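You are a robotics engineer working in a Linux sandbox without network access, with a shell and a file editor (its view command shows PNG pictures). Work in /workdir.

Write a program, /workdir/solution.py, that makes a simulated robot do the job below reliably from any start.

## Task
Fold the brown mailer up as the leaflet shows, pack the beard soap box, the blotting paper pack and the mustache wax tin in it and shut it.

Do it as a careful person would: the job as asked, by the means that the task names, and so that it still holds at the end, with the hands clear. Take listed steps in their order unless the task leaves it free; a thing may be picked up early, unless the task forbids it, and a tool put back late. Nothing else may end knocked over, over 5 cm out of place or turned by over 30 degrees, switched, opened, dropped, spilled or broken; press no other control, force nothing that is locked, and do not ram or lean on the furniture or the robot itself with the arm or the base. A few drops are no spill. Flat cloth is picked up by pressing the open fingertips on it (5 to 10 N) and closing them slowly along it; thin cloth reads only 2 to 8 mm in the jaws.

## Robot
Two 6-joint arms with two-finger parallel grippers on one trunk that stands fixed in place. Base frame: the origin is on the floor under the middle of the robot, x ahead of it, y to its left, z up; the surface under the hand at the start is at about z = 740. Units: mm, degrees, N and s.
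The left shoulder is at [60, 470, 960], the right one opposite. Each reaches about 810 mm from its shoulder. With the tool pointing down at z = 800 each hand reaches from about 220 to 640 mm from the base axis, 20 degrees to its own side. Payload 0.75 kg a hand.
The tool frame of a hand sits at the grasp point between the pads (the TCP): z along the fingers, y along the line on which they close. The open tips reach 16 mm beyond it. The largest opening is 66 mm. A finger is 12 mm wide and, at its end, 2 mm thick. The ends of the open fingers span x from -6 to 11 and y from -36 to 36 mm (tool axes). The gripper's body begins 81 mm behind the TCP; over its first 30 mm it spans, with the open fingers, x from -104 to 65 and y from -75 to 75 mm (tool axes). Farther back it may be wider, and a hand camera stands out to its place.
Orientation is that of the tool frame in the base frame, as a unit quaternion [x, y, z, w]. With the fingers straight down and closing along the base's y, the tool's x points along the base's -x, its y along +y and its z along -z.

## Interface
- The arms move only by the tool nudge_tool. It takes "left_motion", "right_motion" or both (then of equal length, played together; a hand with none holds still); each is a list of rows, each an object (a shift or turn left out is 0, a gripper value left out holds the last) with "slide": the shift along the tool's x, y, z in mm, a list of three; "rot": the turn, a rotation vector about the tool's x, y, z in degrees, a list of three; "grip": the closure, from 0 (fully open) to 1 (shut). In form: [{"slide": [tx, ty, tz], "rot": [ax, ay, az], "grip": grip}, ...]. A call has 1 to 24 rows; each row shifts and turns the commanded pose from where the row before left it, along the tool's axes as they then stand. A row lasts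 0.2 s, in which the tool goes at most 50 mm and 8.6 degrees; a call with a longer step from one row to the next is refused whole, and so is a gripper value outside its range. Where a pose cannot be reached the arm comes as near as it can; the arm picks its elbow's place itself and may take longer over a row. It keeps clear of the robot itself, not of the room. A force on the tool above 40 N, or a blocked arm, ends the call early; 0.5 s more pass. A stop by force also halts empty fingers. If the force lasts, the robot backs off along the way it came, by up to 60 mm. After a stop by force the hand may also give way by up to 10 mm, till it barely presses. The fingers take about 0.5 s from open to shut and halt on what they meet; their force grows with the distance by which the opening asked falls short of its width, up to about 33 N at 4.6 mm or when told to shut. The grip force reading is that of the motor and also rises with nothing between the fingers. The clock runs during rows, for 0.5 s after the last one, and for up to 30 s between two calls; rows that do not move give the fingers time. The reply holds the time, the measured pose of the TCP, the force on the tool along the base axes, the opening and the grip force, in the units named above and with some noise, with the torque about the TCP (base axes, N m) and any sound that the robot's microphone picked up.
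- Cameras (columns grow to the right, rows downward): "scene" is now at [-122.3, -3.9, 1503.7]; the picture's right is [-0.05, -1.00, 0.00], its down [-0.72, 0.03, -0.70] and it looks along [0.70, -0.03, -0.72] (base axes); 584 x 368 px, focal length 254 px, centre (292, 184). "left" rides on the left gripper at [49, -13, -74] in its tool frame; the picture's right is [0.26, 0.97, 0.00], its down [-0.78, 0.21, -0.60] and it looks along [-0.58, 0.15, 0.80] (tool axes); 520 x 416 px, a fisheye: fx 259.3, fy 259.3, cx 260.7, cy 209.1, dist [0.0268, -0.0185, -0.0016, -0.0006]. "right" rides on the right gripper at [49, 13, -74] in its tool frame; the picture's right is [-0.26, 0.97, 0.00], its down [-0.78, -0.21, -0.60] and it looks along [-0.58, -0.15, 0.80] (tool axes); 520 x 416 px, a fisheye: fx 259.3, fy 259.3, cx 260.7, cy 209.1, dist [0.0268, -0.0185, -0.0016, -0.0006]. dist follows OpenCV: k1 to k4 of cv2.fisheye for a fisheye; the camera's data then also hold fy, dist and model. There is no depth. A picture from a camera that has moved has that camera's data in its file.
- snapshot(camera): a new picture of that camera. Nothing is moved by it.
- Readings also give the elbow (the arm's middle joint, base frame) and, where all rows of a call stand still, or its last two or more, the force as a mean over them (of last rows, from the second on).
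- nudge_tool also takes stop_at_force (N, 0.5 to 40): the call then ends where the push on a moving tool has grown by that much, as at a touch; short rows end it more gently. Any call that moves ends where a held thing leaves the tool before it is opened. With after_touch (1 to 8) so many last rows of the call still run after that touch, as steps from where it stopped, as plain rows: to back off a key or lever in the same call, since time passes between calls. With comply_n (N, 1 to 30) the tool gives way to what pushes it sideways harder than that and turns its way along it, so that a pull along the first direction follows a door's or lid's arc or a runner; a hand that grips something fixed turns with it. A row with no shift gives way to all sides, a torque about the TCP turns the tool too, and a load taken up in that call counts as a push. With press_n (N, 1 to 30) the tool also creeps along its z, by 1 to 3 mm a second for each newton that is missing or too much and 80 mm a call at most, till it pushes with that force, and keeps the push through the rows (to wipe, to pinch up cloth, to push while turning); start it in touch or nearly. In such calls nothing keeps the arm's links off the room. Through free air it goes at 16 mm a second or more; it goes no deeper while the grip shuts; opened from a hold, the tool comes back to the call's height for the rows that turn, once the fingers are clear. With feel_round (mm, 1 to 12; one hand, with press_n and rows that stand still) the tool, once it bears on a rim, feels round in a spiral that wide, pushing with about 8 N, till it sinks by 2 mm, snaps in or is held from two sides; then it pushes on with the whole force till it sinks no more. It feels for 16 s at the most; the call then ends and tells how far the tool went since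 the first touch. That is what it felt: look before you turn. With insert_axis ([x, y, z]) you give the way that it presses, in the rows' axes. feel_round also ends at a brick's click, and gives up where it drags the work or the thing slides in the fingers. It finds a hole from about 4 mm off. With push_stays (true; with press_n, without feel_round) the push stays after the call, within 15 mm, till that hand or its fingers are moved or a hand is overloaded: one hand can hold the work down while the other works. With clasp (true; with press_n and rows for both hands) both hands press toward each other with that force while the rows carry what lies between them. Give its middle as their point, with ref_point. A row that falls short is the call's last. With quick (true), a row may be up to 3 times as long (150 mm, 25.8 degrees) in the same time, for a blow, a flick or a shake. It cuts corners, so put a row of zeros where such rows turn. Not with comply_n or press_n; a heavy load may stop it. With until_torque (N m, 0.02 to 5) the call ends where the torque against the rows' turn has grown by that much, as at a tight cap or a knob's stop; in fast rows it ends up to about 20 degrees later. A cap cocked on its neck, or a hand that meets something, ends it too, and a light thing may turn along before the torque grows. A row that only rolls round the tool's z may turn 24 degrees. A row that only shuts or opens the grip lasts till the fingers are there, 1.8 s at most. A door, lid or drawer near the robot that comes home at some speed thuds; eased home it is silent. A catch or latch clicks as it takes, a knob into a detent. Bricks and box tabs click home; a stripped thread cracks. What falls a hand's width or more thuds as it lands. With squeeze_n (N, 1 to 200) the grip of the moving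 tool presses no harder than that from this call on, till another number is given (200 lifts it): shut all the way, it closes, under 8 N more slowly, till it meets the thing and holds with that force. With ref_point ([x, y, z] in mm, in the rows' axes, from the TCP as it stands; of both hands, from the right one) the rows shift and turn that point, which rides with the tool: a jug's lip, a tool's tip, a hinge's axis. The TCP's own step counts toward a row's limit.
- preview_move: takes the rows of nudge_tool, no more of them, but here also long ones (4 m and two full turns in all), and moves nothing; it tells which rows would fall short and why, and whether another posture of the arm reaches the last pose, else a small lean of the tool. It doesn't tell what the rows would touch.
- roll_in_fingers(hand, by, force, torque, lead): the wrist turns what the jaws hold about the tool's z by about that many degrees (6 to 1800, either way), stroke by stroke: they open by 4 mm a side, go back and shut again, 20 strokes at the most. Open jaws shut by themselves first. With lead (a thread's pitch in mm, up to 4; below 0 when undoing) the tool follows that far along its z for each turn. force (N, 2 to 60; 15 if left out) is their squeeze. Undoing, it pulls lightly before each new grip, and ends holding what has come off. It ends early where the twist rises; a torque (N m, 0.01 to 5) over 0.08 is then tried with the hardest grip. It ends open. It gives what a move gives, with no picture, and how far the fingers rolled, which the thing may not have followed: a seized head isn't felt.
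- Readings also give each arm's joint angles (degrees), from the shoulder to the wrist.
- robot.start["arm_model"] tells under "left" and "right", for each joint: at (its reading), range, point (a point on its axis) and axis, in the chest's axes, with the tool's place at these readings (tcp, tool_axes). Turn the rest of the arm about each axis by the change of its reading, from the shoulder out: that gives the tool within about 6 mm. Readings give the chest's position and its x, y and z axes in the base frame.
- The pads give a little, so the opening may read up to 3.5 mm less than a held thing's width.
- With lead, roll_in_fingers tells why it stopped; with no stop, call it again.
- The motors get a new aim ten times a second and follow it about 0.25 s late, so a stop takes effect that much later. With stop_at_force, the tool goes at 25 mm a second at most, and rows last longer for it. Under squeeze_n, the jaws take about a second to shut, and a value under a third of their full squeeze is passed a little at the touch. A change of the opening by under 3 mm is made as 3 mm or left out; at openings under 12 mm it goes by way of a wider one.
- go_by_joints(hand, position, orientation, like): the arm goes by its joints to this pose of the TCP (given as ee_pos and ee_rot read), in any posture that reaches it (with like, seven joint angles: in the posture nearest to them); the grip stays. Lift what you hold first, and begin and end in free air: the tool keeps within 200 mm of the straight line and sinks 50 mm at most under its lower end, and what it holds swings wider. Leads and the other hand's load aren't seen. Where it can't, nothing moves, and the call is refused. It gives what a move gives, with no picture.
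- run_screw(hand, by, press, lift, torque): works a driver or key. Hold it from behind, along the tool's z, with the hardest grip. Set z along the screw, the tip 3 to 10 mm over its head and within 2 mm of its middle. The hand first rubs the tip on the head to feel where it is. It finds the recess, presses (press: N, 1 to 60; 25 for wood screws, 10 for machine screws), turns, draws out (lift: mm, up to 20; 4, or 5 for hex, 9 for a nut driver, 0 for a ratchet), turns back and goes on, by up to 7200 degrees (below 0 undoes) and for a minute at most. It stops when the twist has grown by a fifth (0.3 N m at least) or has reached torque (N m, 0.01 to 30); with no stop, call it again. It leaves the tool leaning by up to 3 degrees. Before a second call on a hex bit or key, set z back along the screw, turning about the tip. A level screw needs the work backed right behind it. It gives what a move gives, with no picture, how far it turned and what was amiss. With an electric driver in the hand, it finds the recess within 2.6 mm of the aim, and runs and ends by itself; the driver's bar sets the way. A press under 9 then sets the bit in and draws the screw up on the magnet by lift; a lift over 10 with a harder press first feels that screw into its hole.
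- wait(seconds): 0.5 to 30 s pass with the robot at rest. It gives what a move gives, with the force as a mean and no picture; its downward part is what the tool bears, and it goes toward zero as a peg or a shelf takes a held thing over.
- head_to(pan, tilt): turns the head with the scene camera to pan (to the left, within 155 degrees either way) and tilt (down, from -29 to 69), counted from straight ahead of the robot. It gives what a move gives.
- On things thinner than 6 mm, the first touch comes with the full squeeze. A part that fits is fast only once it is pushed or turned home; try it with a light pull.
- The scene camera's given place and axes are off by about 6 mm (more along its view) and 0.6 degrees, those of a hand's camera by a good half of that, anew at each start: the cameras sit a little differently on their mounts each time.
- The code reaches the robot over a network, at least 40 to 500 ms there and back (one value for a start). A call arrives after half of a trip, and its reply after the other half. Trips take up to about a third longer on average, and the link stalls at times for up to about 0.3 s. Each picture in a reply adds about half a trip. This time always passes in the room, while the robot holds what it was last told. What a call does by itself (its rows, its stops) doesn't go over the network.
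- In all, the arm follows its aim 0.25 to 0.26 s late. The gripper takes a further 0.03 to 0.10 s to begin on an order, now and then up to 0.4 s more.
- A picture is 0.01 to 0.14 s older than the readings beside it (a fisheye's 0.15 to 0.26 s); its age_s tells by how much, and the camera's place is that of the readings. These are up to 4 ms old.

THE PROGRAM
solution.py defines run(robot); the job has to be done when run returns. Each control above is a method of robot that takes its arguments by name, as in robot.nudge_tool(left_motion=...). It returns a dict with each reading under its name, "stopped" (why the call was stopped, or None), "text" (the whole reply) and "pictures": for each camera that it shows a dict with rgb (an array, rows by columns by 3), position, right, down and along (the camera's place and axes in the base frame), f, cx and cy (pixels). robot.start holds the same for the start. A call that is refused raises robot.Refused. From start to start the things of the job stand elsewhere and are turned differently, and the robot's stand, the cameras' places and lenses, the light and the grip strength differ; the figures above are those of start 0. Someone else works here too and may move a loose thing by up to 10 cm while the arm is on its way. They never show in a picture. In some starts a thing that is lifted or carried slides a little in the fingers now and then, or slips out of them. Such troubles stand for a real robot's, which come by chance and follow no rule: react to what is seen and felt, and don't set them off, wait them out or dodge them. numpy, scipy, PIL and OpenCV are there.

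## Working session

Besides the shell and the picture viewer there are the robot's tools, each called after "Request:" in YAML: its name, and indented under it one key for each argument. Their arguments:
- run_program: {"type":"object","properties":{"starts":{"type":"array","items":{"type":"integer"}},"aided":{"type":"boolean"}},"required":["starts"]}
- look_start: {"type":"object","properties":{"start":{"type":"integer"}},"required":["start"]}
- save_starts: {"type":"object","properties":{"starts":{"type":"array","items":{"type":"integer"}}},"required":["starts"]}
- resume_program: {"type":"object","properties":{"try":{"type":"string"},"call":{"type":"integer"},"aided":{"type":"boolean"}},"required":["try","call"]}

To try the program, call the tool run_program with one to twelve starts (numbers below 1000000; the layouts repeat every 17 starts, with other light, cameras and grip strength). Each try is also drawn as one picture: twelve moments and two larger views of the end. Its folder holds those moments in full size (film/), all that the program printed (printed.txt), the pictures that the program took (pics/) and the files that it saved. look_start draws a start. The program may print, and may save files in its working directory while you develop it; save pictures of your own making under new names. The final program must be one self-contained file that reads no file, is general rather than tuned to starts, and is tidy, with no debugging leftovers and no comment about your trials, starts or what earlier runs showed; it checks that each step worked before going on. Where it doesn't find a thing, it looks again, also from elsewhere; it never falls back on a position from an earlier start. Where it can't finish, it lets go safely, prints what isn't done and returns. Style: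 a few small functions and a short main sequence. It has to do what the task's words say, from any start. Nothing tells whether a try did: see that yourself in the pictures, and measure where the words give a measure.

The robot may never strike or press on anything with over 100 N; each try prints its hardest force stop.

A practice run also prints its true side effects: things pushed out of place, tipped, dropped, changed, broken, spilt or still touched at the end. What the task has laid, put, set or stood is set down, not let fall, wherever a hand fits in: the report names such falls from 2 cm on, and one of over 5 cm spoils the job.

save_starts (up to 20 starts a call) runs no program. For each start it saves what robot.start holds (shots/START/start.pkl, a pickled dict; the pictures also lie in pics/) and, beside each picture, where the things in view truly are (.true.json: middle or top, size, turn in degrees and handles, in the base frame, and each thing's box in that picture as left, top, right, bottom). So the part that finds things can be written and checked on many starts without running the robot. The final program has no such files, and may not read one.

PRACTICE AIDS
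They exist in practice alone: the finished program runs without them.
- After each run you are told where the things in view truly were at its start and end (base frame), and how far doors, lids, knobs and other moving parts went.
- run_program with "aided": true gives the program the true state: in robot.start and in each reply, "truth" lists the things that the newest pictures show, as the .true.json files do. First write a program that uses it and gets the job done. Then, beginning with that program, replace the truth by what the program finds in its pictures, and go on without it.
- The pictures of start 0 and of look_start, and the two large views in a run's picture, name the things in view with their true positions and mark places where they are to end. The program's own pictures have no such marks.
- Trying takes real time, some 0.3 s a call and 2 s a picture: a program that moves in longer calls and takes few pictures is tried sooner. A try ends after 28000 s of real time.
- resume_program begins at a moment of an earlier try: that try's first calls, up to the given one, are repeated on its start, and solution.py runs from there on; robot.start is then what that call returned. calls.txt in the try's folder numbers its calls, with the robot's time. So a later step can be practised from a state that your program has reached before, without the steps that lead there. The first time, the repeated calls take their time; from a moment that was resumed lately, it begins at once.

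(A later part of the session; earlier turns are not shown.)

```bash
cd /workdir; ls; ls dev src; wc -l src/* dev/*.py; cat src/00_head.py src/10_kin.py src/30_model.py
```

```text
dev
pics
runs
shots
solution.py
src
start0
dev:
build.py
cal1.pkl
cal1.py
cal2.py
cal3.py
cal4.pkl
cal4.py
cal5.py
e1.py
e_cal.py
fing.py
geo.py
kin.py
lib.py
lib0.py
mosaic.png
mosaic.py
poses004.pkl
rec.py
show.py
true_poses.npy

src:
00_head.py
10_kin.py
30_model.py
40_vision.py
50_belief.py
60_rig.py
70_setup.py
   70 src/00_head.py
   53 src/10_kin.py
  106 src/30_model.py
  150 src/40_vision.py
  144 src/50_belief.py
  154 src/60_rig.py
   26 src/70_setup.py
   11 dev/build.py
   14 dev/cal1.py
   38 dev/cal2.py
   14 dev/cal3.py
   23 dev/cal4.py
   19 dev/cal5.py
   14 dev/e1.py
   40 dev/e_cal.py
   50 dev/fing.py
   31 dev/geo.py
   31 dev/kin.py
   20 dev/lib.py
   53 dev/lib0.py
   69 dev/mosaic.py
   53 dev/rec.py
    6 dev/show.py
 1189 total
"""Fold a roll-end mailer with two hands, pack three things in it and shut it."""
import cv2
import numpy as np
from scipy.ndimage import map_coordinates
from scipy.spatial.transform import Rotation

TABLE = 740.0
SIDE = {"left": 1, "right": -1}
OTHER = {"left": "right", "right": "left"}
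UP = np.array([0.0, 0.0, 1.0])


class Unfinished(Exception):
    """A step could not be done."""


# ---------------------------------------------------------------- geometry

def turn(axis, degrees):
    x, y, z = np.asarray(axis, float) / np.linalg.norm(axis)
    k = np.array([[0, -z, y], [z, 0, -x], [-y, x, 0]])
    a = np.radians(degrees)
    return np.eye(3) + np.sin(a) * k + (1 - np.cos(a)) * k @ k


def rx(a):
    return turn((1, 0, 0), a)


def ry(a):
    return turn((0, 1, 0), a)


def rz(a):
    return turn((0, 0, 1), a)


def pose(rot=None, pos=(0, 0, 0)):
    t = np.eye(4)
    t[:3, :3] = np.eye(3) if rot is None else rot
    t[:3, 3] = pos
    return t


def inv(t):
    return pose(t[:3, :3].T, -t[:3, :3].T @ t[:3, 3])


def apply(t, points):
    return np.asarray(points, float) @ t[:3, :3].T + t[:3, 3]


def rotvec(rot):
    return Rotation.from_matrix(rot).as_rotvec(degrees=True)


def small_pose(x):
    """The pose of a shift x[:3] and a rotation vector x[3:]."""
    return pose(Rotation.from_rotvec(x[3:], degrees=True).as_matrix(), x[:3])


def unit(v):
    v = np.asarray(v, float)
    return v / (np.linalg.norm(v, axis=-1, keepdims=True) + 1e-12)


def wrap(degrees):
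    return (degrees + 180) % 360 - 180


# ---------------------------------------------------------------- arm kinematics

UPPER_ARM = np.array([59.55, 0.0, 300.0])
FOREARM = 300.0
HAND = 199.8


def shoulder(hand):
    return np.array([60.0, 470.0 * SIDE[hand], 960.0])


def chain(hand, q):
    """A point on each joint's axis, the axes, and the tool's pose."""
    s, p0 = SIDE[hand], shoulder(hand)
    r0 = rz(-s * q[0])
    r1 = r0 @ ry(q[1])
    r2 = r1 @ ry(q[2] - 90)
    r3 = r2 @ rx(-s * q[3])
    r4 = r3 @ ry(q[4])
    r5 = r4 @ rx(-s * q[5])
    p1 = p0 + r1 @ UPPER_ARM
    p2 = p1 + r2[:, 0] * FOREARM
    axes = [-s * UP, r0[:, 1], r1[:, 1], -s * r2[:, 0], r3[:, 1], -s * r4[:, 0]]
    tool = pose(r5 @ ry(90), p2 + r5[:, 0] * HAND)
    return np.array([p0, p0, p1, p2, p2, p2]), np.array(axes), tool


def forward(hand, q):
    return chain(hand, q)[2]


def inverse(hand, tool):
    """The joint angles for a tool pose, elbow up and wrist bent down."""
    s = SIDE[hand]
    w = tool[:3, 3] - tool[:3, 2] * HAND - shoulder(hand)
    upper, r = np.linalg.norm(UPPER_ARM), np.hypot(w[0], w[1])
    d = min(np.hypot(r, w[2]), upper + FOREARM - 0.01)
    rise = np.arctan2(w[2], r) + np.arccos((upper ** 2 + d * d - FOREARM ** 2) / (2 * upper * d))
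    heading = np.degrees(np.arctan2(w[1], w[0]))
    lean = np.degrees(np.arctan2(UPPER_ARM[2], UPPER_ARM[0]) - rise)
    dip = -np.degrees(np.arctan2(w[2] - upper * np.sin(rise), r - upper * np.cos(rise)))
    m = (rz(heading) @ ry(dip)).T @ tool[:3, :3] @ ry(-90)
    roll, bend, twist = np.degrees([np.arctan2(m[1, 0], -m[2, 0]), np.arccos(np.clip(m[0, 0], -1, 1)),
                                    np.arctan2(m[0, 1], m[0, 2])])
    return wrap(np.array([-s * heading, lean, dip - lean + 90, -s * roll, bend, -s * twist]))


def torques(hand, q, point, force):
    """The joint torques (N m) of a force at a point of the hand."""
    points, axes, tool = chain(hand, q)
    return np.cross(axes, apply(tool, point) - points) @ np.asarray(force, float) / 1000


# ---------------------------------------------------------------- the mailer's shape
# The mailer's frame lies in the middle of its floor: u (x) toward the lid, v (y) to the left.

CARD = 2.8
FLOOR_U, FLOOR_V, WALL = 56.5, 93.3, 62.9
EAR_V, WING_V, LID = 89.9, 81.9, 109.6


def both_sides(half):
    return half + [(u, -v) for u, v in reversed(half)]


def flat_panels():
    """name: (parent, a point of the hinge, its axis, the outline in the flat blank)."""
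    panels = {
        "floor": (None, (0, 0), (0, 1), [(-56.5, 93.3), (56.5, 93.3), (56.5, -93.3), (-56.5, -93.3)]),
        "front": ("floor", (-FLOOR_U, 0), (0, 1),
                  both_sides([(-109.4, 0.1), (-112.3, 7.1), (-119.4, 10), (-119.4, 89.9), (-56.5, 89.9)])),
        "back": ("floor", (FLOOR_U, 0), (0, -1), both_sides([(119.4, 89.9), (56.5, 89.9)])),
        "lid": ("back", (119.4, 0), (0, -1), both_sides([(229, 81.9), (119.4, 81.9)])),
        "tuck": ("lid", (229, 0), (0, -1),
                 both_sides([(286.5, 59), (284.5, 68), (278, 75), (268, 77.3), (229, 77.3)])),
    }
    ear = [(60, 89.9), (60.3, 138.5), (63.5, 142), (102, 142), (116, 117.5), (117.3, 89.9)]
    wing = [(121.5, 81.9), (125.3, 96), (135, 110), (150, 124), (168.5, 135.8), (204.5, 135.8), (224, 81.9)]
    for hand, s in SIDE.items():
        for name, parent, v, outline in (
                ("outer", "floor", FLOOR_V, [(-58.3, 93.3), (-58.3, 156.2), (58.3, 156.2), (58.3, 93.3)]),
                ("top", hand + " outer", 156.2, [(-54.3, 156.2), (-54.3, 163.1), (54.3, 163.1), (54.3, 156.2)]),
                ("inner", hand + " top", 163.1, [(-54.2, 163.1), (-51.2, 225.3), (51.2, 225.3), (54.2, 163.1)]),
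                ("front ear", "front", EAR_V, [(-a, b) for a, b in ear]),
                ("back ear", "back", EAR_V, ear),
                ("wing", "lid", WING_V, wing)):
            panels[f"{hand} {name}"] = (parent, (0, s * v), (s, 0), [(a, s * b) for a, b in outline])
    return panels


PANELS = flat_panels()
NAMES = list(PANELS)
HINGES = NAMES[1:]
SLOTS = [[(a * u, s * v) for u, v in ((18, 84.2), (42.3, 84.2), (42.3, 89), (18, 89))]
         for a in (1, -1) for s in (1, -1)]


def fold(angles):
    """The pose of each panel (flat coordinates to the mailer's frame) at these hinge angles."""
    poses = {"floor": np.eye(4)}
    for name in HINGES:
        parent, point, axis, _ = PANELS[name]
        rot, point = turn((*axis, 0), angles.get(name, 0)), np.array([*point, 0.0])
        poses[name] = poses[parent] @ pose(rot, point - rot @ point)
    return poses


def panel_map():
    """The flat blank as a picture of panel numbers, a pixel to half a millimetre."""
    image = np.full((1000, 1200), 255, np.uint8)
    for k, outline in [(k, PANELS[n][3]) for k, n in enumerate(NAMES)] + [(255, s) for s in SLOTS]:
        cv2.fillPoly(image, [np.round((np.array(outline) + (300, 250)) * 16).astype(np.int32)], k, shift=3)
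    return image


PANEL_MAP = panel_map()


def panel_at(points):
    cols, rows = np.round((points[..., :2] + (300, 250)) * 2).astype(int).T
    return PANEL_MAP[np.clip(rows, 0, 999), np.clip(cols, 0, 1199)].T


def cast(poses, origin, rays):
    """The number of the first panel on each ray (255: none)."""
    first, nearest = np.full(len(rays), 255), np.full(len(rays), np.inf)
    for k, name in enumerate(NAMES):
        back = inv(poses[name])
        o, d = apply(back, origin), rays @ back[:3, :3].T
        t = np.clip((np.sign(o[2]) * CARD / 2 - o[2]) / (d[:, 2] + 1e-12), -1, 2000)
        hit = (t > 0) & (t < nearest) & (panel_at(o + d * t[:, None]) == k)
        first[hit], nearest[hit] = k, t[hit]
    return first


def edge_samples(step=4.0):
    """Points on the cut edges and creases: panel, place, outward direction, and which are creases."""
    rows = []
    for k, outline in [(k, PANELS[n][3]) for k, n in enumerate(NAMES)] + [(0, s) for s in SLOTS]:
        outline = np.array(outline, float)
        for a, b in zip(outline, np.roll(outline, -1, 0)):
            length = np.linalg.norm(b - a)
            normal = unit([b[1] - a[1], a[0] - b[0]])
            if panel_at((a + b) / 2 + normal * 1.2) == k:
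                normal = -normal
            count = int((length - 2) / step)
            for t in (np.arange(count) + 1) / (count + 1):
                point = a + (b - a) * t
                beyond = panel_at(point + normal)
                if beyond == 255 or beyond < k:
                    rows.append((k, *point, *normal, beyond != 255))
    rows = np.array(rows)
    flat = np.zeros((len(rows), 1))
    return rows[:, 0].astype(int), np.hstack([rows[:, 1:3], flat]), np.hstack([rows[:, 3:5], flat]), rows[:, 5] > 0


EDGE_PANEL, EDGE_POINT, EDGE_OUT, EDGE_CREASE = edge_samples()
```

```bash
cd /workdir; cat src/40_vision.py src/50_belief.py
```

```text
# ---------------------------------------------------------------- pictures

class Picture:
    """A camera picture with its lens model."""

    def __init__(self, data):
        axes = np.array([data["right"], data["down"], data["along"]]).T
        self.pose = pose(Rotation.from_matrix(axes).as_matrix(), data["position"])
        self.focal = np.array([data["f"], data.get("fy", data["f"])])
        self.centre = np.array([data["cx"], data["cy"]])
        self.dist = data.get("dist") if data.get("model") == "fisheye" else None
        self.rgb = cv2.GaussianBlur(data["rgb"].astype(np.float32), (0, 0), 0.6)
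        soft = cv2.GaussianBlur(self.rgb, (0, 0), 0.8) + 4
        self.warmth = np.log(soft[..., 0] / soft[..., 2])
        self.light = soft.max(2)
        self.white = np.percentile(self.light, 90)
        self.dark = self.light < 0.36 * self.white

    def bent(self, angle):
        return angle * np.polyval([*self.dist[::-1], 1], angle * angle)

    def project(self, points):
        """Pixels of points given in the camera's frame."""
        if self.dist is None:
            scale = 1 / np.maximum(points[..., 2], 1e-3)
        else:
            r = np.hypot(points[..., 0], points[..., 1]) + 1e-9
            scale = self.bent(np.minimum(np.arctan2(r, points[..., 2]), 1.5)) / r
        return self.centre + self.focal * points[..., :2] * scale[..., None]

    def rays(self, pixels):
        xy = (np.asarray(pixels, float) - self.centre) / self.focal
        if self.dist is None:
            return unit(np.concatenate([xy, np.ones_like(xy[..., :1])], -1))
        r = np.linalg.norm(xy, axis=-1, keepdims=True) + 1e-9
        angle = np.minimum(r, 1.4)
        for _ in range(5):
            angle = np.minimum(angle + r - self.bent(angle), 1.5)
        return np.concatenate([xy / r * np.sin(angle), np.cos(angle)], -1)

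    def inside(self, pixels, margin=4):
        size = np.array(self.dark.shape[::-1])
        return np.all((pixels > margin) & (pixels < size - 1 - margin), -1)


def sample(image, pixels):
    return map_coordinates(image, [pixels[..., 1], pixels[..., 0]], order=1, mode="nearest", output=np.float32)


def profiles(image, pixels, normals, offsets, spread=1.0):
    """The image along each normal, averaged over three parallel lines."""
    line = pixels[:, None] + normals[:, None] * offsets[None, :, None]
    along = (normals[:, ::-1] * (1, -1))[:, None] * spread
    return sum(sample(image, line + k * along) for k in (-1, 0, 1)) / 3


def best_peak(score, offsets, reach):
    """The offset and height of each row's best local maximum, nearer ones preferred."""
    peak = np.zeros_like(score, bool)
    peak[:, 1:-1] = (score[:, 1:-1] >= score[:, :-2]) & (score[:, 1:-1] > score[:, 2:])
    peak &= np.abs(offsets) <= reach
    k = np.argmax(np.where(peak, score * (1 - 0.5 * (offsets / reach) ** 2), -1), 1).clip(1, len(offsets) - 2)
    rows = np.arange(len(score))
    a, b, c = score[rows, k - 1], score[rows, k], score[rows, k + 1]
    shift = np.clip(0.5 * (c - a) / np.maximum(2 * b - a - c, 1e-9), -0.5, 0.5)
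    return offsets[k] + shift * (offsets[1] - offsets[0]), np.where(peak[rows, k], b, 0)


def visible_edges(picture, camera, angles):
    """The edge samples that the camera (its pose in the mailer's frame) should see."""
    poses = fold(angles)
    to_camera = np.array([inv(camera) @ poses[n] for n in NAMES])[EDGE_PANEL]
    rot, shift = to_camera[:, :3, :3], to_camera[:, :3, 3]

    def pixels(points):
        return picture.project(np.einsum("nij,nj->ni", rot, points) + shift)

    eye = -np.einsum("nji,nj->ni", rot, shift) - EDGE_POINT
    face = np.sign(eye[:, 2:]) * UP * CARD / 2
    cut_seen = (np.sum(eye * EDGE_OUT, 1) > 0) & ~EDGE_CREASE
    points = EDGE_POINT + np.where(cut_seen[:, None], -face, face)
    at = pixels(points)
    tangent = unit(pixels(points + np.cross(UP, EDGE_OUT)) - at)
    normals = tangent[:, ::-1] * (1, -1)
    inner = pixels(EDGE_POINT + face - 2 * EDGE_OUT)
    normals *= np.sign(np.sum(normals * (at - inner), 1))[:, None]
    own, beyond, farther = (cast(poses, camera[:3, 3], picture.rays(p) @ camera[:3, :3].T)
                            for p in (inner, at + 1.5 * normals, at + 4 * normals))
    slant = np.abs(unit(eye)[:, 2])
    seen = picture.inside(at) & (own == EDGE_PANEL) & (slant > 0.12)
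    flat = np.array([abs(angles.get(n, 0)) < 12 and "top" not in n and "inner" not in n for n in NAMES])
    crease = seen & EDGE_CREASE & flat[EDGE_PANEL] & (eye[:, 2] > 0) & (slant > 0.3)
    rim = seen & ~EDGE_CREASE & (beyond == 255) & ((farther == 255) | (EDGE_PANEL == 0))
    keep = crease | rim
    width = np.linalg.norm(pixels(points + 4 * EDGE_OUT) - at, axis=1)
    return dict(panel=EDGE_PANEL[keep], point=points[keep], at=at[keep], normal=normals[keep],
                crease=crease[keep], width=width[keep])


def match_edges(picture, edges, reach):
    """Where the picture shows each edge sample: its offset along the normal, and a weight."""
    at, normals, crease = edges["at"], edges["normal"], edges["crease"]
    offsets = np.arange(-reach - 1, reach + 1.1, 0.5)

    def line(image, shift, spread=1.0):
        return profiles(image, at + normals * np.reshape(shift, (-1, 1)), normals, offsets, spread)

    blue, green = picture.rgb[..., 2], picture.rgb[..., 1]
    inner, outer = line(picture.warmth, -3.5), line(picture.warmth, 2.0)
    clear = (line(picture.light, -4) > 0.3 * picture.white) & (line(picture.light, 2.5) > 0.36 * picture.white)
    step = (line(blue, 0.75) - line(blue, -0.75)) / picture.white * (inner - outer > 0.12) * clear
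    width = np.clip(edges["width"], 2, 12)
    left, middle, right = line(green, -width, 3), (line(green, -width / 4, 3) + line(green, width / 4, 3)) / 2, line(green, width, 3)
    ridge = ((np.minimum(left, right) + (left + right) / 2) / 2 - middle) / (middle + 1)
    ridge *= (middle > 0.33 * picture.white) & (np.abs(left - right) < 0.15 * middle) & (ridge < 0.25)
    found, height = best_peak(np.where(crease[:, None], ridge, step), offsets, reach)
    weight = np.where(crease, (height > 0.03) * np.minimum(1.0, 3 / width), height > 0.04)
    return found, weight


def fit_mailer(picture, predict, mean, cov, reaches=(20, 12, 7, 4, 3)):
    """Fit the unknowns x of predict(x) -> (camera pose, hinge angles) to the mailer's edges.

    Returns x, its covariance, the edge samples and which of them agree."""
    x, prior = np.array(mean, float), np.linalg.inv(cov)
    for reach in reaches:
        edges = visible_edges(picture, *predict(x))
        found, weight = match_edges(picture, edges, reach)

        def offsets(x):
            camera, angles = predict(x)
            poses = fold(angles)
            t = np.array([inv(camera) @ poses[n] for n in NAMES])[edges["panel"]]
            at = picture.project(np.einsum("nij,nj->ni", t[:, :3, :3], edges["point"]) + t[:, :3, 3])
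            return np.sum((at - edges["at"]) * edges["normal"], 1)

        start, dx = offsets(x), np.zeros(len(x))
        slope = np.array([(offsets(x + d) - start) / 0.01 for d in np.eye(len(x)) * 0.01]).T
        for scale in np.geomspace(reach, max(reach / 5, 0.8), 6):
            miss = found - slope @ dx
            w = (weight / (1 + (miss / scale) ** 2)) ** 2 / max(2.0, scale) ** 2
            information = slope.T @ (slope * w[:, None]) + prior
            dx = np.linalg.solve(information, slope.T @ (w * found) - prior @ (x - mean))
        x = x + dx
    edges["miss"] = found - slope @ dx
    edges["agree"] = (weight > 0) & (np.abs(edges["miss"]) < 1.5)
    edges["hidden"] = sample(picture.dark.astype(np.float32), edges["at"] + 2 * edges["normal"]) > 0
    return x, np.linalg.inv(information), edges


# ---------------------------------------------------------------- calibration and tracking

# Corners of a finger's outline: tool x, distance outward from its gripping face, tool z.
FINGER_CORNERS = np.array([[-10.92, 2.57, -10.4], [-1.52, 0.01, 16.12], [7.59, 0.14, 16.39],
                           [8.1, 1.84, 16.78], [13.12, 12.31, -7.87]])
MOUNT_SPREAD = np.array([2.5, 2.5, 3.5, 0.3, 0.3, 0.3])


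def camera_mount(hand):
    s = SIDE[hand]
    axes = np.array([[0.256 * s, 0.9667, 0], [-0.7756, 0.2055 * s, -0.5969], [-0.577, 0.1528 * s, 0.8023]]).T
    return pose(Rotation.from_matrix(axes).as_matrix(), [48.55, -13.0 * s, -73.8])


def fit_fingers(picture, hand, gap):
    """How a hand's camera really sits on its mount, from the outline of the open fingers."""
    points, tangents = [], []
    for sign in (1, -1):
        corners = (FINGER_CORNERS + (0, gap / 2, 0)) * (1, sign, 1)
        for a, b in corners[[(0, 1), (1, 2), (3, 4)]]:
            points += list(np.linspace(0.85 * a + 0.15 * b, 0.15 * a + 0.85 * b, 8))
            tangents += [unit(b - a) * sign] * 8

    def pixels(x, shift=0):
        return picture.project(apply(inv(camera_mount(hand) @ small_pose(x)), np.array(points) + shift))

    x, prior, red = np.zeros(6), np.diag(MOUNT_SPREAD ** -2), picture.rgb[..., 0]
    for reach in (26, 16, 10, 5, 3, 2):
        at, offsets = pixels(x), np.arange(-reach - 1, reach + 1.1, 0.5)
        normals = unit(pixels(x, tangents) - at)[:, ::-1] * (1, -1)
        step = profiles(red, at + 0.75 * normals, normals, offsets) - profiles(red, at - 0.75 * normals, normals, offsets)
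        step *= profiles(picture.light, at - 3 * normals, normals, offsets) < 0.4 * picture.white
        found, height = best_peak(step / picture.white, offsets, reach)
        slope = np.array([np.sum((pixels(x + d) - at) * normals, 1) / 0.01 for d in np.eye(6) * 0.01]).T
        dx = np.zeros(6)
        for scale in np.geomspace(reach, max(reach / 4, 0.6), 5):
            w = (height > 0.06) / (1 + ((found - slope @ dx) / scale) ** 2) / max(1.0, scale) ** 2
            information = slope.T @ (slope * w[:, None]) + prior
            dx = np.linalg.solve(information, slope.T @ (w * found) - prior @ x)
        x = x + dx
    return x, np.linalg.inv(information), np.mean((height > 0.06) & (np.abs(found) < 1))


class Belief:
    """A Kalman estimate of the arms' and cameras' errors and of the mailer's pose and hinge angles."""

    JOINTS = {"left": slice(0, 6), "right": slice(6, 12)}
    BASE = {"left": slice(12, 18), "right": slice(18, 24)}
    CAMERA = {"left": slice(24, 30), "right": slice(30, 36), "scene": slice(36, 42)}
    JITTER, BOX = slice(42, 48), slice(48, 54)
    HINGE = {name: 54 + k for k, name in enumerate(HINGES)}

    def __init__(self):
        self.x = np.zeros(54 + len(HINGES))
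        self.cov = np.diag(np.concatenate([
            [1.0, 0.5, 0.6, 2.5, 1.2, 2.5] * 2, [3, 3, 1.5, 0.3, 0.3, 0.05] * 2, MOUNT_SPREAD, MOUNT_SPREAD,
            [5, 5, 8, 0.6, 0.6, 0.6], [1] * 6, [20, 20, 0.05, 0.02, 0.02, 4], [0.05] * len(HINGES)]) ** 2)

    def reset(self, part, mean, spread):
        """Forget what was known of a part of the state."""
        index = np.atleast_1d(np.arange(len(self.x))[part])
        self.cov[index, :] = self.cov[:, index] = 0
        self.cov[np.ix_(index, index)] = spread if np.ndim(spread) == 2 else np.diag(np.ones(len(index)) * np.square(spread))
        self.x[part] = mean

    def loosen(self, shift, degrees):
        """The mailer may have slid and turned by about so much."""
        self.cov[self.BOX, self.BOX] += np.diag(np.square([shift, shift, 0, 0, 0, degrees]))

    def expect(self, angles, spread):
        for name, angle in angles.items():
            self.reset(self.HINGE[name], angle, spread)

    def angles(self, x=None):
        x = self.x if x is None else x
        return {name: x[k] for name, k in self.HINGE.items()}

    def box(self, x=None):
        b = (self.x if x is None else x)[self.BOX]
        return pose(rz(b[5]) @ rx(b[3]) @ ry(b[4]), b[:3] + (TABLE + CARD / 2) * UP)

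    def base(self, hand, x):
        return pose(None, shoulder(hand)) @ small_pose(x[self.BASE[hand]]) @ pose(None, -shoulder(hand))

    def tool(self, hand, q, x=None):
        """Where the tool truly is at these joint readings."""
        x = self.x if x is None else x
        return self.base(hand, x) @ forward(hand, q + x[self.JOINTS[hand]])

    def joints(self, hand, tool):
        """The joint readings at which the tool truly is there."""
        return inverse(hand, inv(self.base(hand, self.x)) @ tool) - self.x[self.JOINTS[hand]]

    def camera_model(self, name, picture):
        """The camera's true pose as a function of the state."""
        if name == "scene":
            return lambda x: picture.pose @ small_pose(x[self.CAMERA[name]])
        mount = camera_mount(name)
        q = inverse(name, picture.pose @ inv(mount))
        return lambda x: self.tool(name, q, x) @ small_pose(x[self.JITTER]) @ mount @ small_pose(x[self.CAMERA[name]])

    def camera(self, name, picture):
        return self.camera_model(name, picture)(self.x)

    def update(self, name, picture, reaches):
        """Take in a picture of the mailer. Returns the share of the expected edges that it shows."""
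        self.reset(self.JITTER, 0, [0.5, 0.5, 0.4, 0.12, 0.12, 0.12])
        camera = self.camera_model(name, picture)
        x, cov, edges = fit_mailer(picture, lambda x: (inv(self.box(x)) @ camera(x), self.angles(x)),
                                   self.x, self.cov, reaches)
        share = edges["agree"].sum() / ((~edges["hidden"]).sum() + 10)
        self.edges = edges
        if share > 0.45:
            self.x, self.cov = x, (cov + cov.T) / 2
        return share


def table_view(picture, camera, xs, ys, z=TABLE):
    """The pixels at which a grid of places at height z is seen."""
    grid = np.stack(np.meshgrid(xs, ys, [z], indexing="ij"), -1)[:, :, 0]
    return picture.project(apply(inv(camera), grid))


def find_blank(picture, camera):
    """The flat blank's x, y and heading, by matching its outline with the brown patch on the table."""
    cell = 4.0
    xs, ys = np.arange(-200, 900, cell), np.arange(-700, 700, cell)
    pixels = table_view(picture, camera, xs, ys)
    warmth = sample(picture.warmth, pixels)
    usable = picture.inside(pixels) & (sample(picture.light, pixels) > 0.4 * picture.white)
    usable &= ((xs > 200) & (xs < 700))[:, None]
    brown = np.abs(warmth - np.percentile(warmth[usable], 40) - 0.45) < 0.24
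    evidence = np.where(usable, np.where(brown, 1, -1), 0).astype(np.float32)
    span = np.arange(-80, 81) * cell
    grid = np.stack(np.meshgrid(span, span, [0], indexing="ij"), -1)[:, :, 0]
    best = (-np.inf,)
    for heading in range(-70, 71, 2):
        shape = (panel_at(grid @ rz(heading)) != 255).astype(np.float32)
        score = cv2.matchTemplate(evidence, shape, cv2.TM_CCORR) / shape.sum()
        i, j = np.unravel_index(score.argmax(), score.shape)
        best = max(best, (score[i, j], xs[i + 80], ys[j + 80], heading))
    return best[1:] if best[0] > 0.35 else None
```

```bash
cd /workdir; cat src/60_rig.py src/70_setup.py dev/rec.py dev/build.py dev/lib.py dev/show.py dev/e1.py
```

```text
# ---------------------------------------------------------------- moving the arms

TIP = np.array([3.0, 0.0, 16.2])
OPENING = 66.0
STIFFNESS = np.radians([43.0, 265.0, 227.0, 10.4, 37.0, 10.4])
FRICTION = np.array([0.13, 0.85, 0.48, 0.14, 0.2, 0.22])
SAG = np.array([[0, 0, 0, 0], [-0.28, 2.33, 0.34, -0.17], [0, -0.34, 1.39, 0.25],
                [0, 0, 1.52, 1.38], [0, 0, -1.45, 0.82], [0, 0, 0, 1.04]])


def sag(hand, q):
    """How far its own weight pulls each joint from its aim."""
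    points, axes, tool = chain(hand, q)
    masses = [points[2], points[3], tool[:3, 3], apply(tool, (-100, 0, 0))]
    return sum(SAG[:, k] * (np.cross(axes, m - points) @ -UP) / 1000 for k, m in enumerate(masses))


class Way:
    """A waypoint: the tool's true pose, the opening, and the force with which the fingertips push."""

    def __init__(self, tool, gap=0.0, force=(0, 0, 0)):
        self.tool, self.gap, self.force = tool, gap, np.array(force, float)

    def toward(self, other, t):
        rot = self.tool[:3, :3] @ Rotation.from_rotvec(t * rotvec(self.tool[:3, :3].T @ other.tool[:3, :3]), degrees=True).as_matrix()
        tip = (1 - t) * apply(self.tool, TIP) + t * apply(other.tool, TIP)
        return Way(pose(rot, tip - rot @ TIP), (1 - t) * self.gap + t * other.gap, (1 - t) * self.force + t * other.force)

    def shifted(self, shift, gap=None, force=(0, 0, 0)):
        return Way(pose(None, shift) @ self.tool, self.gap if gap is None else gap, force)


class Arm:
    """What one arm was last told, and how to make its soft joints go where they should."""

    def __init__(self, hand, belief, reply):
        self.hand, self.belief = hand, belief
        self.read(reply)
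        self.command = self.reading
        self.aim, self.heading, self.trim = self.q.copy(), np.zeros(6), np.zeros(6)
        self.way = Way(self.tool(), self.gap)

    def read(self, reply):
        rot = Rotation.from_quat(reply[self.hand + "_ee_rot"]).as_matrix()
        self.reading = pose(rot, reply[self.hand + "_ee_pos"])
        self.q = inverse(self.hand, self.reading)
        self.gap = reply[self.hand + "_finger_gap"]

    def tool(self):
        return self.belief.tool(self.hand, self.q)

    def tip(self, finger=0):
        return apply(self.tool(), TIP + (0, finger * self.gap / 2, 0))

    def rows(self, way):
        """The rows to a waypoint, with the joints' sag, friction and give allowed for."""
        q = self.belief.joints(self.hand, way.tool)
        moved = np.abs(q - self.aim) > 0.04
        self.heading = np.where(moved, np.sign(q - self.aim), self.heading)
        self.aim, self.way = np.where(moved, q, self.aim), way
        push = torques(self.hand, q, TIP, way.force) / STIFFNESS
        command = forward(self.hand, q - sag(self.hand, q) + FRICTION * self.heading + self.trim + push)
        step, self.command = inv(self.command) @ command, command
        return step, float(np.clip(1 - way.gap / OPENING, 0, 1))


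def split(step, grip, count):
    """One step as so many rows."""
    spin, rows = rotvec(step[:3, :3]) / count, []
    for k in range(count):
        slide = Rotation.from_rotvec(-k * spin, degrees=True).apply(step[:3, 3] / count)
        rows.append({"slide": slide.tolist(), "rot": spin.tolist(), "grip": grip})
    return rows


class Rig:
    """Both arms, the cameras and what is known of the mailer."""

    def __init__(self, robot):
        self.robot, self.belief = robot, Belief()
        self.arms = {hand: Arm(hand, self.belief, robot.start) for hand in SIDE}
        self.sounds = ""

    def take(self, reply):
        self.reply = reply
        for arm in self.arms.values():
            arm.read(reply)

    def move(self, paths, step=20.0):
        """Take each hand named through its waypoints, at most `step` mm in a row."""
        rows = {hand: [] for hand in paths}
        for ways in zip(*paths.values()):
            starts = [self.arms[hand].way for hand in paths]
            count = max(self.row_count(a, b, step) for a, b in zip(starts, ways))
            for t in np.arange(1, count + 1) / count:
                steps = [self.arms[hand].rows(a.toward(b, t)) for hand, a, b in zip(paths, starts, ways)]
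                parts = 1 + int(max(max(np.linalg.norm(s[:3, 3]) / 48, np.linalg.norm(rotvec(s[:3, :3])) / 8.3) for s, _ in steps))
                for hand, (s, grip) in zip(paths, steps):
                    rows[hand] += split(s, grip, parts)
        total = len(next(iter(rows.values())))
        size = int(np.ceil(total / np.ceil(total / 24)))
        for k in range(0, total, size):
            self.take(self.robot.nudge_tool(**{hand + "_motion": r[k:k + size] for hand, r in rows.items()}))
            if self.reply["stopped"]:
                raise Unfinished(f"a move was stopped: {self.reply['stopped']}")

    @staticmethod
    def row_count(a, b, step):
        shift = np.linalg.norm(apply(a.tool, TIP) - apply(b.tool, TIP))
        spin = np.linalg.norm(rotvec(a.tool[:3, :3].T @ b.tool[:3, :3]))
        return 1 + int(max(shift / step, spin / min(7, 0.6 * step), np.linalg.norm(a.force - b.force) / 3))

    def go(self, hand, *ways, step=20.0):
        self.move({hand: list(ways)}, step)

    def settle(self, hand, tolerance=0.7):
        """Work off what is left between a free hand and its waypoint."""
        arm = self.arms[hand]
        for _ in range(3):
            if np.linalg.norm(arm.tip() - apply(arm.way.tool, TIP)) < tolerance:
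                break
            miss = self.belief.joints(hand, arm.way.tool) - arm.q
            arm.trim += np.where(miss * arm.heading > 0, 0.7, 0.4) * miss
            arm.aim = arm.q.copy()
            self.go(hand, arm.way, arm.way)

    def jump(self, hand, tool):
        """A long move in free air, by the joints."""
        arm = self.arms[hand]
        q = self.belief.joints(hand, tool)
        arm.command = forward(hand, q - sag(hand, q))
        self.take(self.robot.go_by_joints(hand=hand, position=arm.command[:3, 3].tolist(),
                                          orientation=Rotation.from_matrix(arm.command[:3, :3]).as_quat().tolist(),
                                          like=np.insert(q, 2, 0).tolist()))
        arm.aim, arm.way = arm.q.copy(), Way(tool, arm.way.gap)

    def picture(self, camera):
        return Picture(self.robot.snapshot(camera=camera)["pictures"][camera])

    def look(self, camera, reaches=(12, 7, 4, 3)):
        self.seen = self.picture(camera)
        return self.belief.update(camera, self.seen, reaches)


def attitude(heading, lean=0.0, toward=0.0):
    """The tool pointing down with the camera's side toward `heading`, its wrist then leant toward an azimuth."""
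    return turn(rz(toward) @ (0, 1, 0), lean) @ rz(heading + 180) @ ry(180)


def at(rot, point, gap=0.0, finger=0, force=(0, 0, 0)):
    """The waypoint with the middle between the fingertips (or one of them: +1, -1) at a point."""
    return Way(pose(rot, np.asarray(point, float) - rot @ (TIP + (0, finger * gap / 2, 0))), gap, force)


# ---------------------------------------------------------------- finding the mailer

def home(hand):
    return at(attitude(180), (350, 330 * SIDE[hand], 1000), OPENING)


def calibrate(rig):
    belief = rig.belief
    for hand in SIDE:
        rig.jump(hand, home(hand).tool)
        x, cov, share = fit_fingers(rig.picture(hand), hand, rig.arms[hand].gap)
        belief.reset(belief.CAMERA[hand], x, cov)
    rig.take(rig.robot.head_to(pan=0, tilt=55))
    scene = rig.picture("scene")
    x, y, heading = find_blank(scene, scene.pose)
    belief.x[belief.BOX] = x, y, 0, 0, 0, heading
    print(belief.update("scene", scene, (7, 4, 3, 2)))
    centre = belief.box()[:3, 3]
    for hand, s in SIDE.items():
        for heading, lean, toward, shift in ((180, 20, 90, (0, 40, 130)), (90, 35, 90, (10, 120, 90)), (150, 25, 30, (60, 20, 110))):
            way = at(attitude(heading * s, lean, toward * s), centre + np.multiply(shift, (1, s, 1)), OPENING)
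            rig.go(hand, way, way, step=40)
            print(hand, rig.look(hand, (28, 20, 12, 7, 4, 3)))
        rig.go(hand, home(hand), step=40)


import pickle as _pk, traceback as _tb
np.set_printoptions(precision=1,suppress=True,linewidth=170)
class Rec:
    def __init__(s,robot):
        s._r=robot; s.start=robot.start; s.Refused=robot.Refused; s.log=[]; s.n=0; s.truth={}; s._add('start',{},robot.start)
    def _add(s,m,kw,r):
        d={k:v for k,v in r.items() if k not in('pictures',)}
        d['pictures']={}
        for c,p in r.get('pictures',{}).items():
            d['pictures'][c]={k:v for k,v in p.items() if k!='rgb'}
            d['pictures'][c]['png']=cv2.imencode('.png',p['rgb'])[1].tobytes()
        s.log.append((m,kw,d)); s.last=r
    def note(s,tag,**kw): s.log.append(('note',dict(tag=tag,call=s.n,**kw),{}))
    def __getattr__(s,m):
        f=getattr(s._r,m)
        def g(**kw):
            r=f(**kw); s.n+=1; s._add(m,kw,r); return r
        return g
REC=[None]
def note(tag,**kw): REC[0].note(tag,**kw)
_upd=Belief.update
def _update(s,name,picture,*a,**k):
    x0,c0=s.x.copy(),s.cov.copy(); r=_upd(s,name,picture,*a,**k); note('fit',name=name,x0=x0,cov0=c0,x=s.x.copy(),share=r,args=a,edges=s.edges); return r
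Belief.update=_update
_mv=Rig.move
def _move(s,paths,*a,**k):
    try: _mv(s,paths,*a,**k)
    finally:
        for h in paths:
            A=s.arms[h]; note('moved',h=h,want=A.way.tool,tool=A.tool(),q=A.q.copy(),qd=s.belief.joints(h,A.way.tool),qc=inverse(h,A.command),heading=A.heading.copy(),trim=A.trim.copy(),force=A.way.force,ft=s.reply[h+'_ft_force'],box=s.belief.box())
Rig.move=_move
def say(*a): note('say',text=' '.join(str(x) for x in a))
def truth(rig,cam='scene',tag=''):
    r=rig.robot.snapshot(camera=cam); T=r.get('truth') or []
    T=T.get('things',T) if isinstance(T,dict) else T
    d={t['name'][13:]:t['now'] for t in T if 'now' in t}; b=[t for t in T if t['name']=='brown mailer']
    say('TRUTH',tag,{k:v for k,v in d.items() if abs(v)>0.5},[(t['centre'],t['yaw']+90,t['tilt']) for t in b]); return d
def where(rig,h,finger=0,tag=''):
    A=rig.arms[h]; B=inv(rig.belief.box())
    say(tag,h,'tip',apply(B,A.tip(finger)),'want',apply(B@A.way.tool,TIP+(0,finger*A.way.gap/2,0)),'gap',A.gap,'F',rig.reply[h+'_ft_force'],[l for l in rig.reply['text'].split('\n') if 'sound' in l or 'hear' in l])
def checkpoint(rig,name):
    import base64
    st=dict(x=rig.belief.x,cov=rig.belief.cov,arms={h:{k:(v.__dict__ if k=='way' else v) for k,v in a.__dict__.items() if k!='belief'} for h,a in rig.arms.items()},extra={k:v for k,v in rig.__dict__.items() if k not in('robot','belief','arms','reply','seen')})
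    note('checkpoint',name=name,state=_pk.dumps(st))
def restore(rig):
    st=_pk.loads(STATE); rig.belief.x,rig.belief.cov=st['x'],st['cov']; rig.__dict__.update(st['extra']); rig.reply=rig.robot.start
    for h,d in st['arms'].items():
        w=d.pop('way'); rig.arms[h].__dict__.update(d); rig.arms[h].way=Way(w['tool'],w['gap'],w['force'])
def run(robot):
    REC[0]=r=Rec(robot)
    try: main(r)
    except Exception: _tb.print_exc()
    finally: _pk.dump(r.log,open('log.pkl','wb'))
"""build.py exp.py [run start checkpoint]: make solution.py for an experiment; prints what resume_program needs"""
import sys,glob,pickle
s=''.join(open(f).read() for f in sorted(glob.glob('/workdir/src/[0-8]*.py')))
s+=open('/workdir/dev/rec.py').read()+'\n'+open(sys.argv[1]).read()
if len(sys.argv)>2:
    d=glob.glob(f'/workdir/runs/{int(sys.argv[2]):03d}_start{sys.argv[3]}')[0]
    L=pickle.load(open(d+'/log.pkl','rb')); c=[kw for m,kw,r in L if m=='note' and kw['tag']=='checkpoint' and kw['name']==sys.argv[4]][-1]
    total=sum(m not in('note','start') for m,_,_ in L); lines=open(d+'/calls.txt').read().strip().split('\n'); last=int(lines[-1].split()[0])
    s+=f'\nSTATE={c["state"]!r}\nRESUME={sys.argv[4]!r}\n'; print('resume',d,'call',c['call']+last-total)
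else: s+='\nSTATE=None\nRESUME=None\n'
compile(s,'solution.py','exec'); open('/workdir/solution.py','w').write(s)
import glob,pickle,json,sys,os
for _f in sorted(glob.glob('/workdir/src/[0-8]*.py')): exec(compile(open(_f).read(),_f,'exec'))
sys.path.insert(0,'/workdir/dev')
from lib0 import sheet,load,pics
def overlay(p,edges=None,camera=None,angles=None,s=2):
    im=cv2.resize(p['rgb'],None,fx=s,fy=s,interpolation=cv2.INTER_CUBIC)
    if camera is not None:
        P=Picture(p); poses=fold(angles)
        for n in NAMES:
            o=np.array(PANELS[n][3],float); o=np.vstack([np.linspace(a,b,8) for a,b in zip(o,np.roll(o,-1,0))])
            c=apply(inv(camera)@poses[n],np.c_[o,np.zeros(len(o))]); q=(P.project(c)+.5)*s-.5
            if c[:,2].min()>5: cv2.polylines(im,[(q*4).astype(np.int32)],True,(0,120,255),1,cv2.LINE_AA,2)
    if edges is not None:
        for a,g,h in zip(edges['at'],edges['agree'],edges['hidden']):
            cv2.circle(im,tuple((((a+.5)*s-.5)*4).astype(int)),5,(0,255,0) if g else (120,120,120) if h else (255,0,0),-1,cv2.LINE_AA,2)
    return im
TRUE=np.load('/workdir/dev/true_poses.npy')
def mpose(x,y,yaw): return pose(rz(yaw),[x,y,TABLE+CARD/2])
def true_pose(st): x,y,a=TRUE[st%17]; return mpose(x,y,a+90)
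def rpose(r,h): return pose(Rotation.from_quat(r[h+'_ee_rot']).as_matrix(),r[h+'_ee_pos'])
import sys,glob,pickle
d=sorted(glob.glob('/workdir/runs/*'))[-1] if len(sys.argv)<2 else glob.glob(f'/workdir/runs/{int(sys.argv[1]):03d}_start{sys.argv[2] if len(sys.argv)>2 else "*"}')[0]
print(d); n=0
for m,kw,r in pickle.load(open(d+'/log.pkl','rb')):
    if m=='snapshot': n+=1
    if m=='note' and kw['tag']=='say': print(f'[{n-1}]',kw['text'])
def main(robot):
    rig=Rig(robot); calibrate(rig); B=rig.belief.box(); say(rig.belief.x); checkpoint(rig,'cal')
    Rb=B[:3,:3]; P=lambda u,v,z: apply(B,(u,v,z-CARD/2))
    hold=Rb@attitude(180,30,-90)
    rig.go('right',at(hold,P(0,-20,60)),at(hold,P(0,-20,10))); where(rig,'right'); rig.settle('right'); where(rig,'right')
    rig.go('right',at(hold,P(0,-20,3)),step=4); where(rig,'right')
    for f in (3,6,10): rig.go('right',at(hold,P(0,-20,3),force=(0,0,-f))); where(rig,'right')
    sc=Rb@attitude(180,48,90); fg=1
    rig.go('left',at(sc,P(0,240,60),66,fg),at(sc,P(0,240,8),66,fg)); where(rig,'left',fg); rig.settle('left'); where(rig,'left',fg)
    rig.go('left',at(sc,P(0,238,0),66,fg),at(sc,P(0,237,0),66,fg,(0,0,-2)),step=4); where(rig,'left',fg); checkpoint(rig,'down')
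    for v in (228,222,215,205,195):
        rig.go('left',at(sc,P(0,v,0),66,fg,(0,0,-2)),step=3); where(rig,'left',fg); truth(rig,'left')
    for v,z in ((195,10),(190,30),(180,50)):
        rig.go('left',at(sc,P(0,v,z),66,fg),step=4); where(rig,'left',fg); truth(rig,'left')
```

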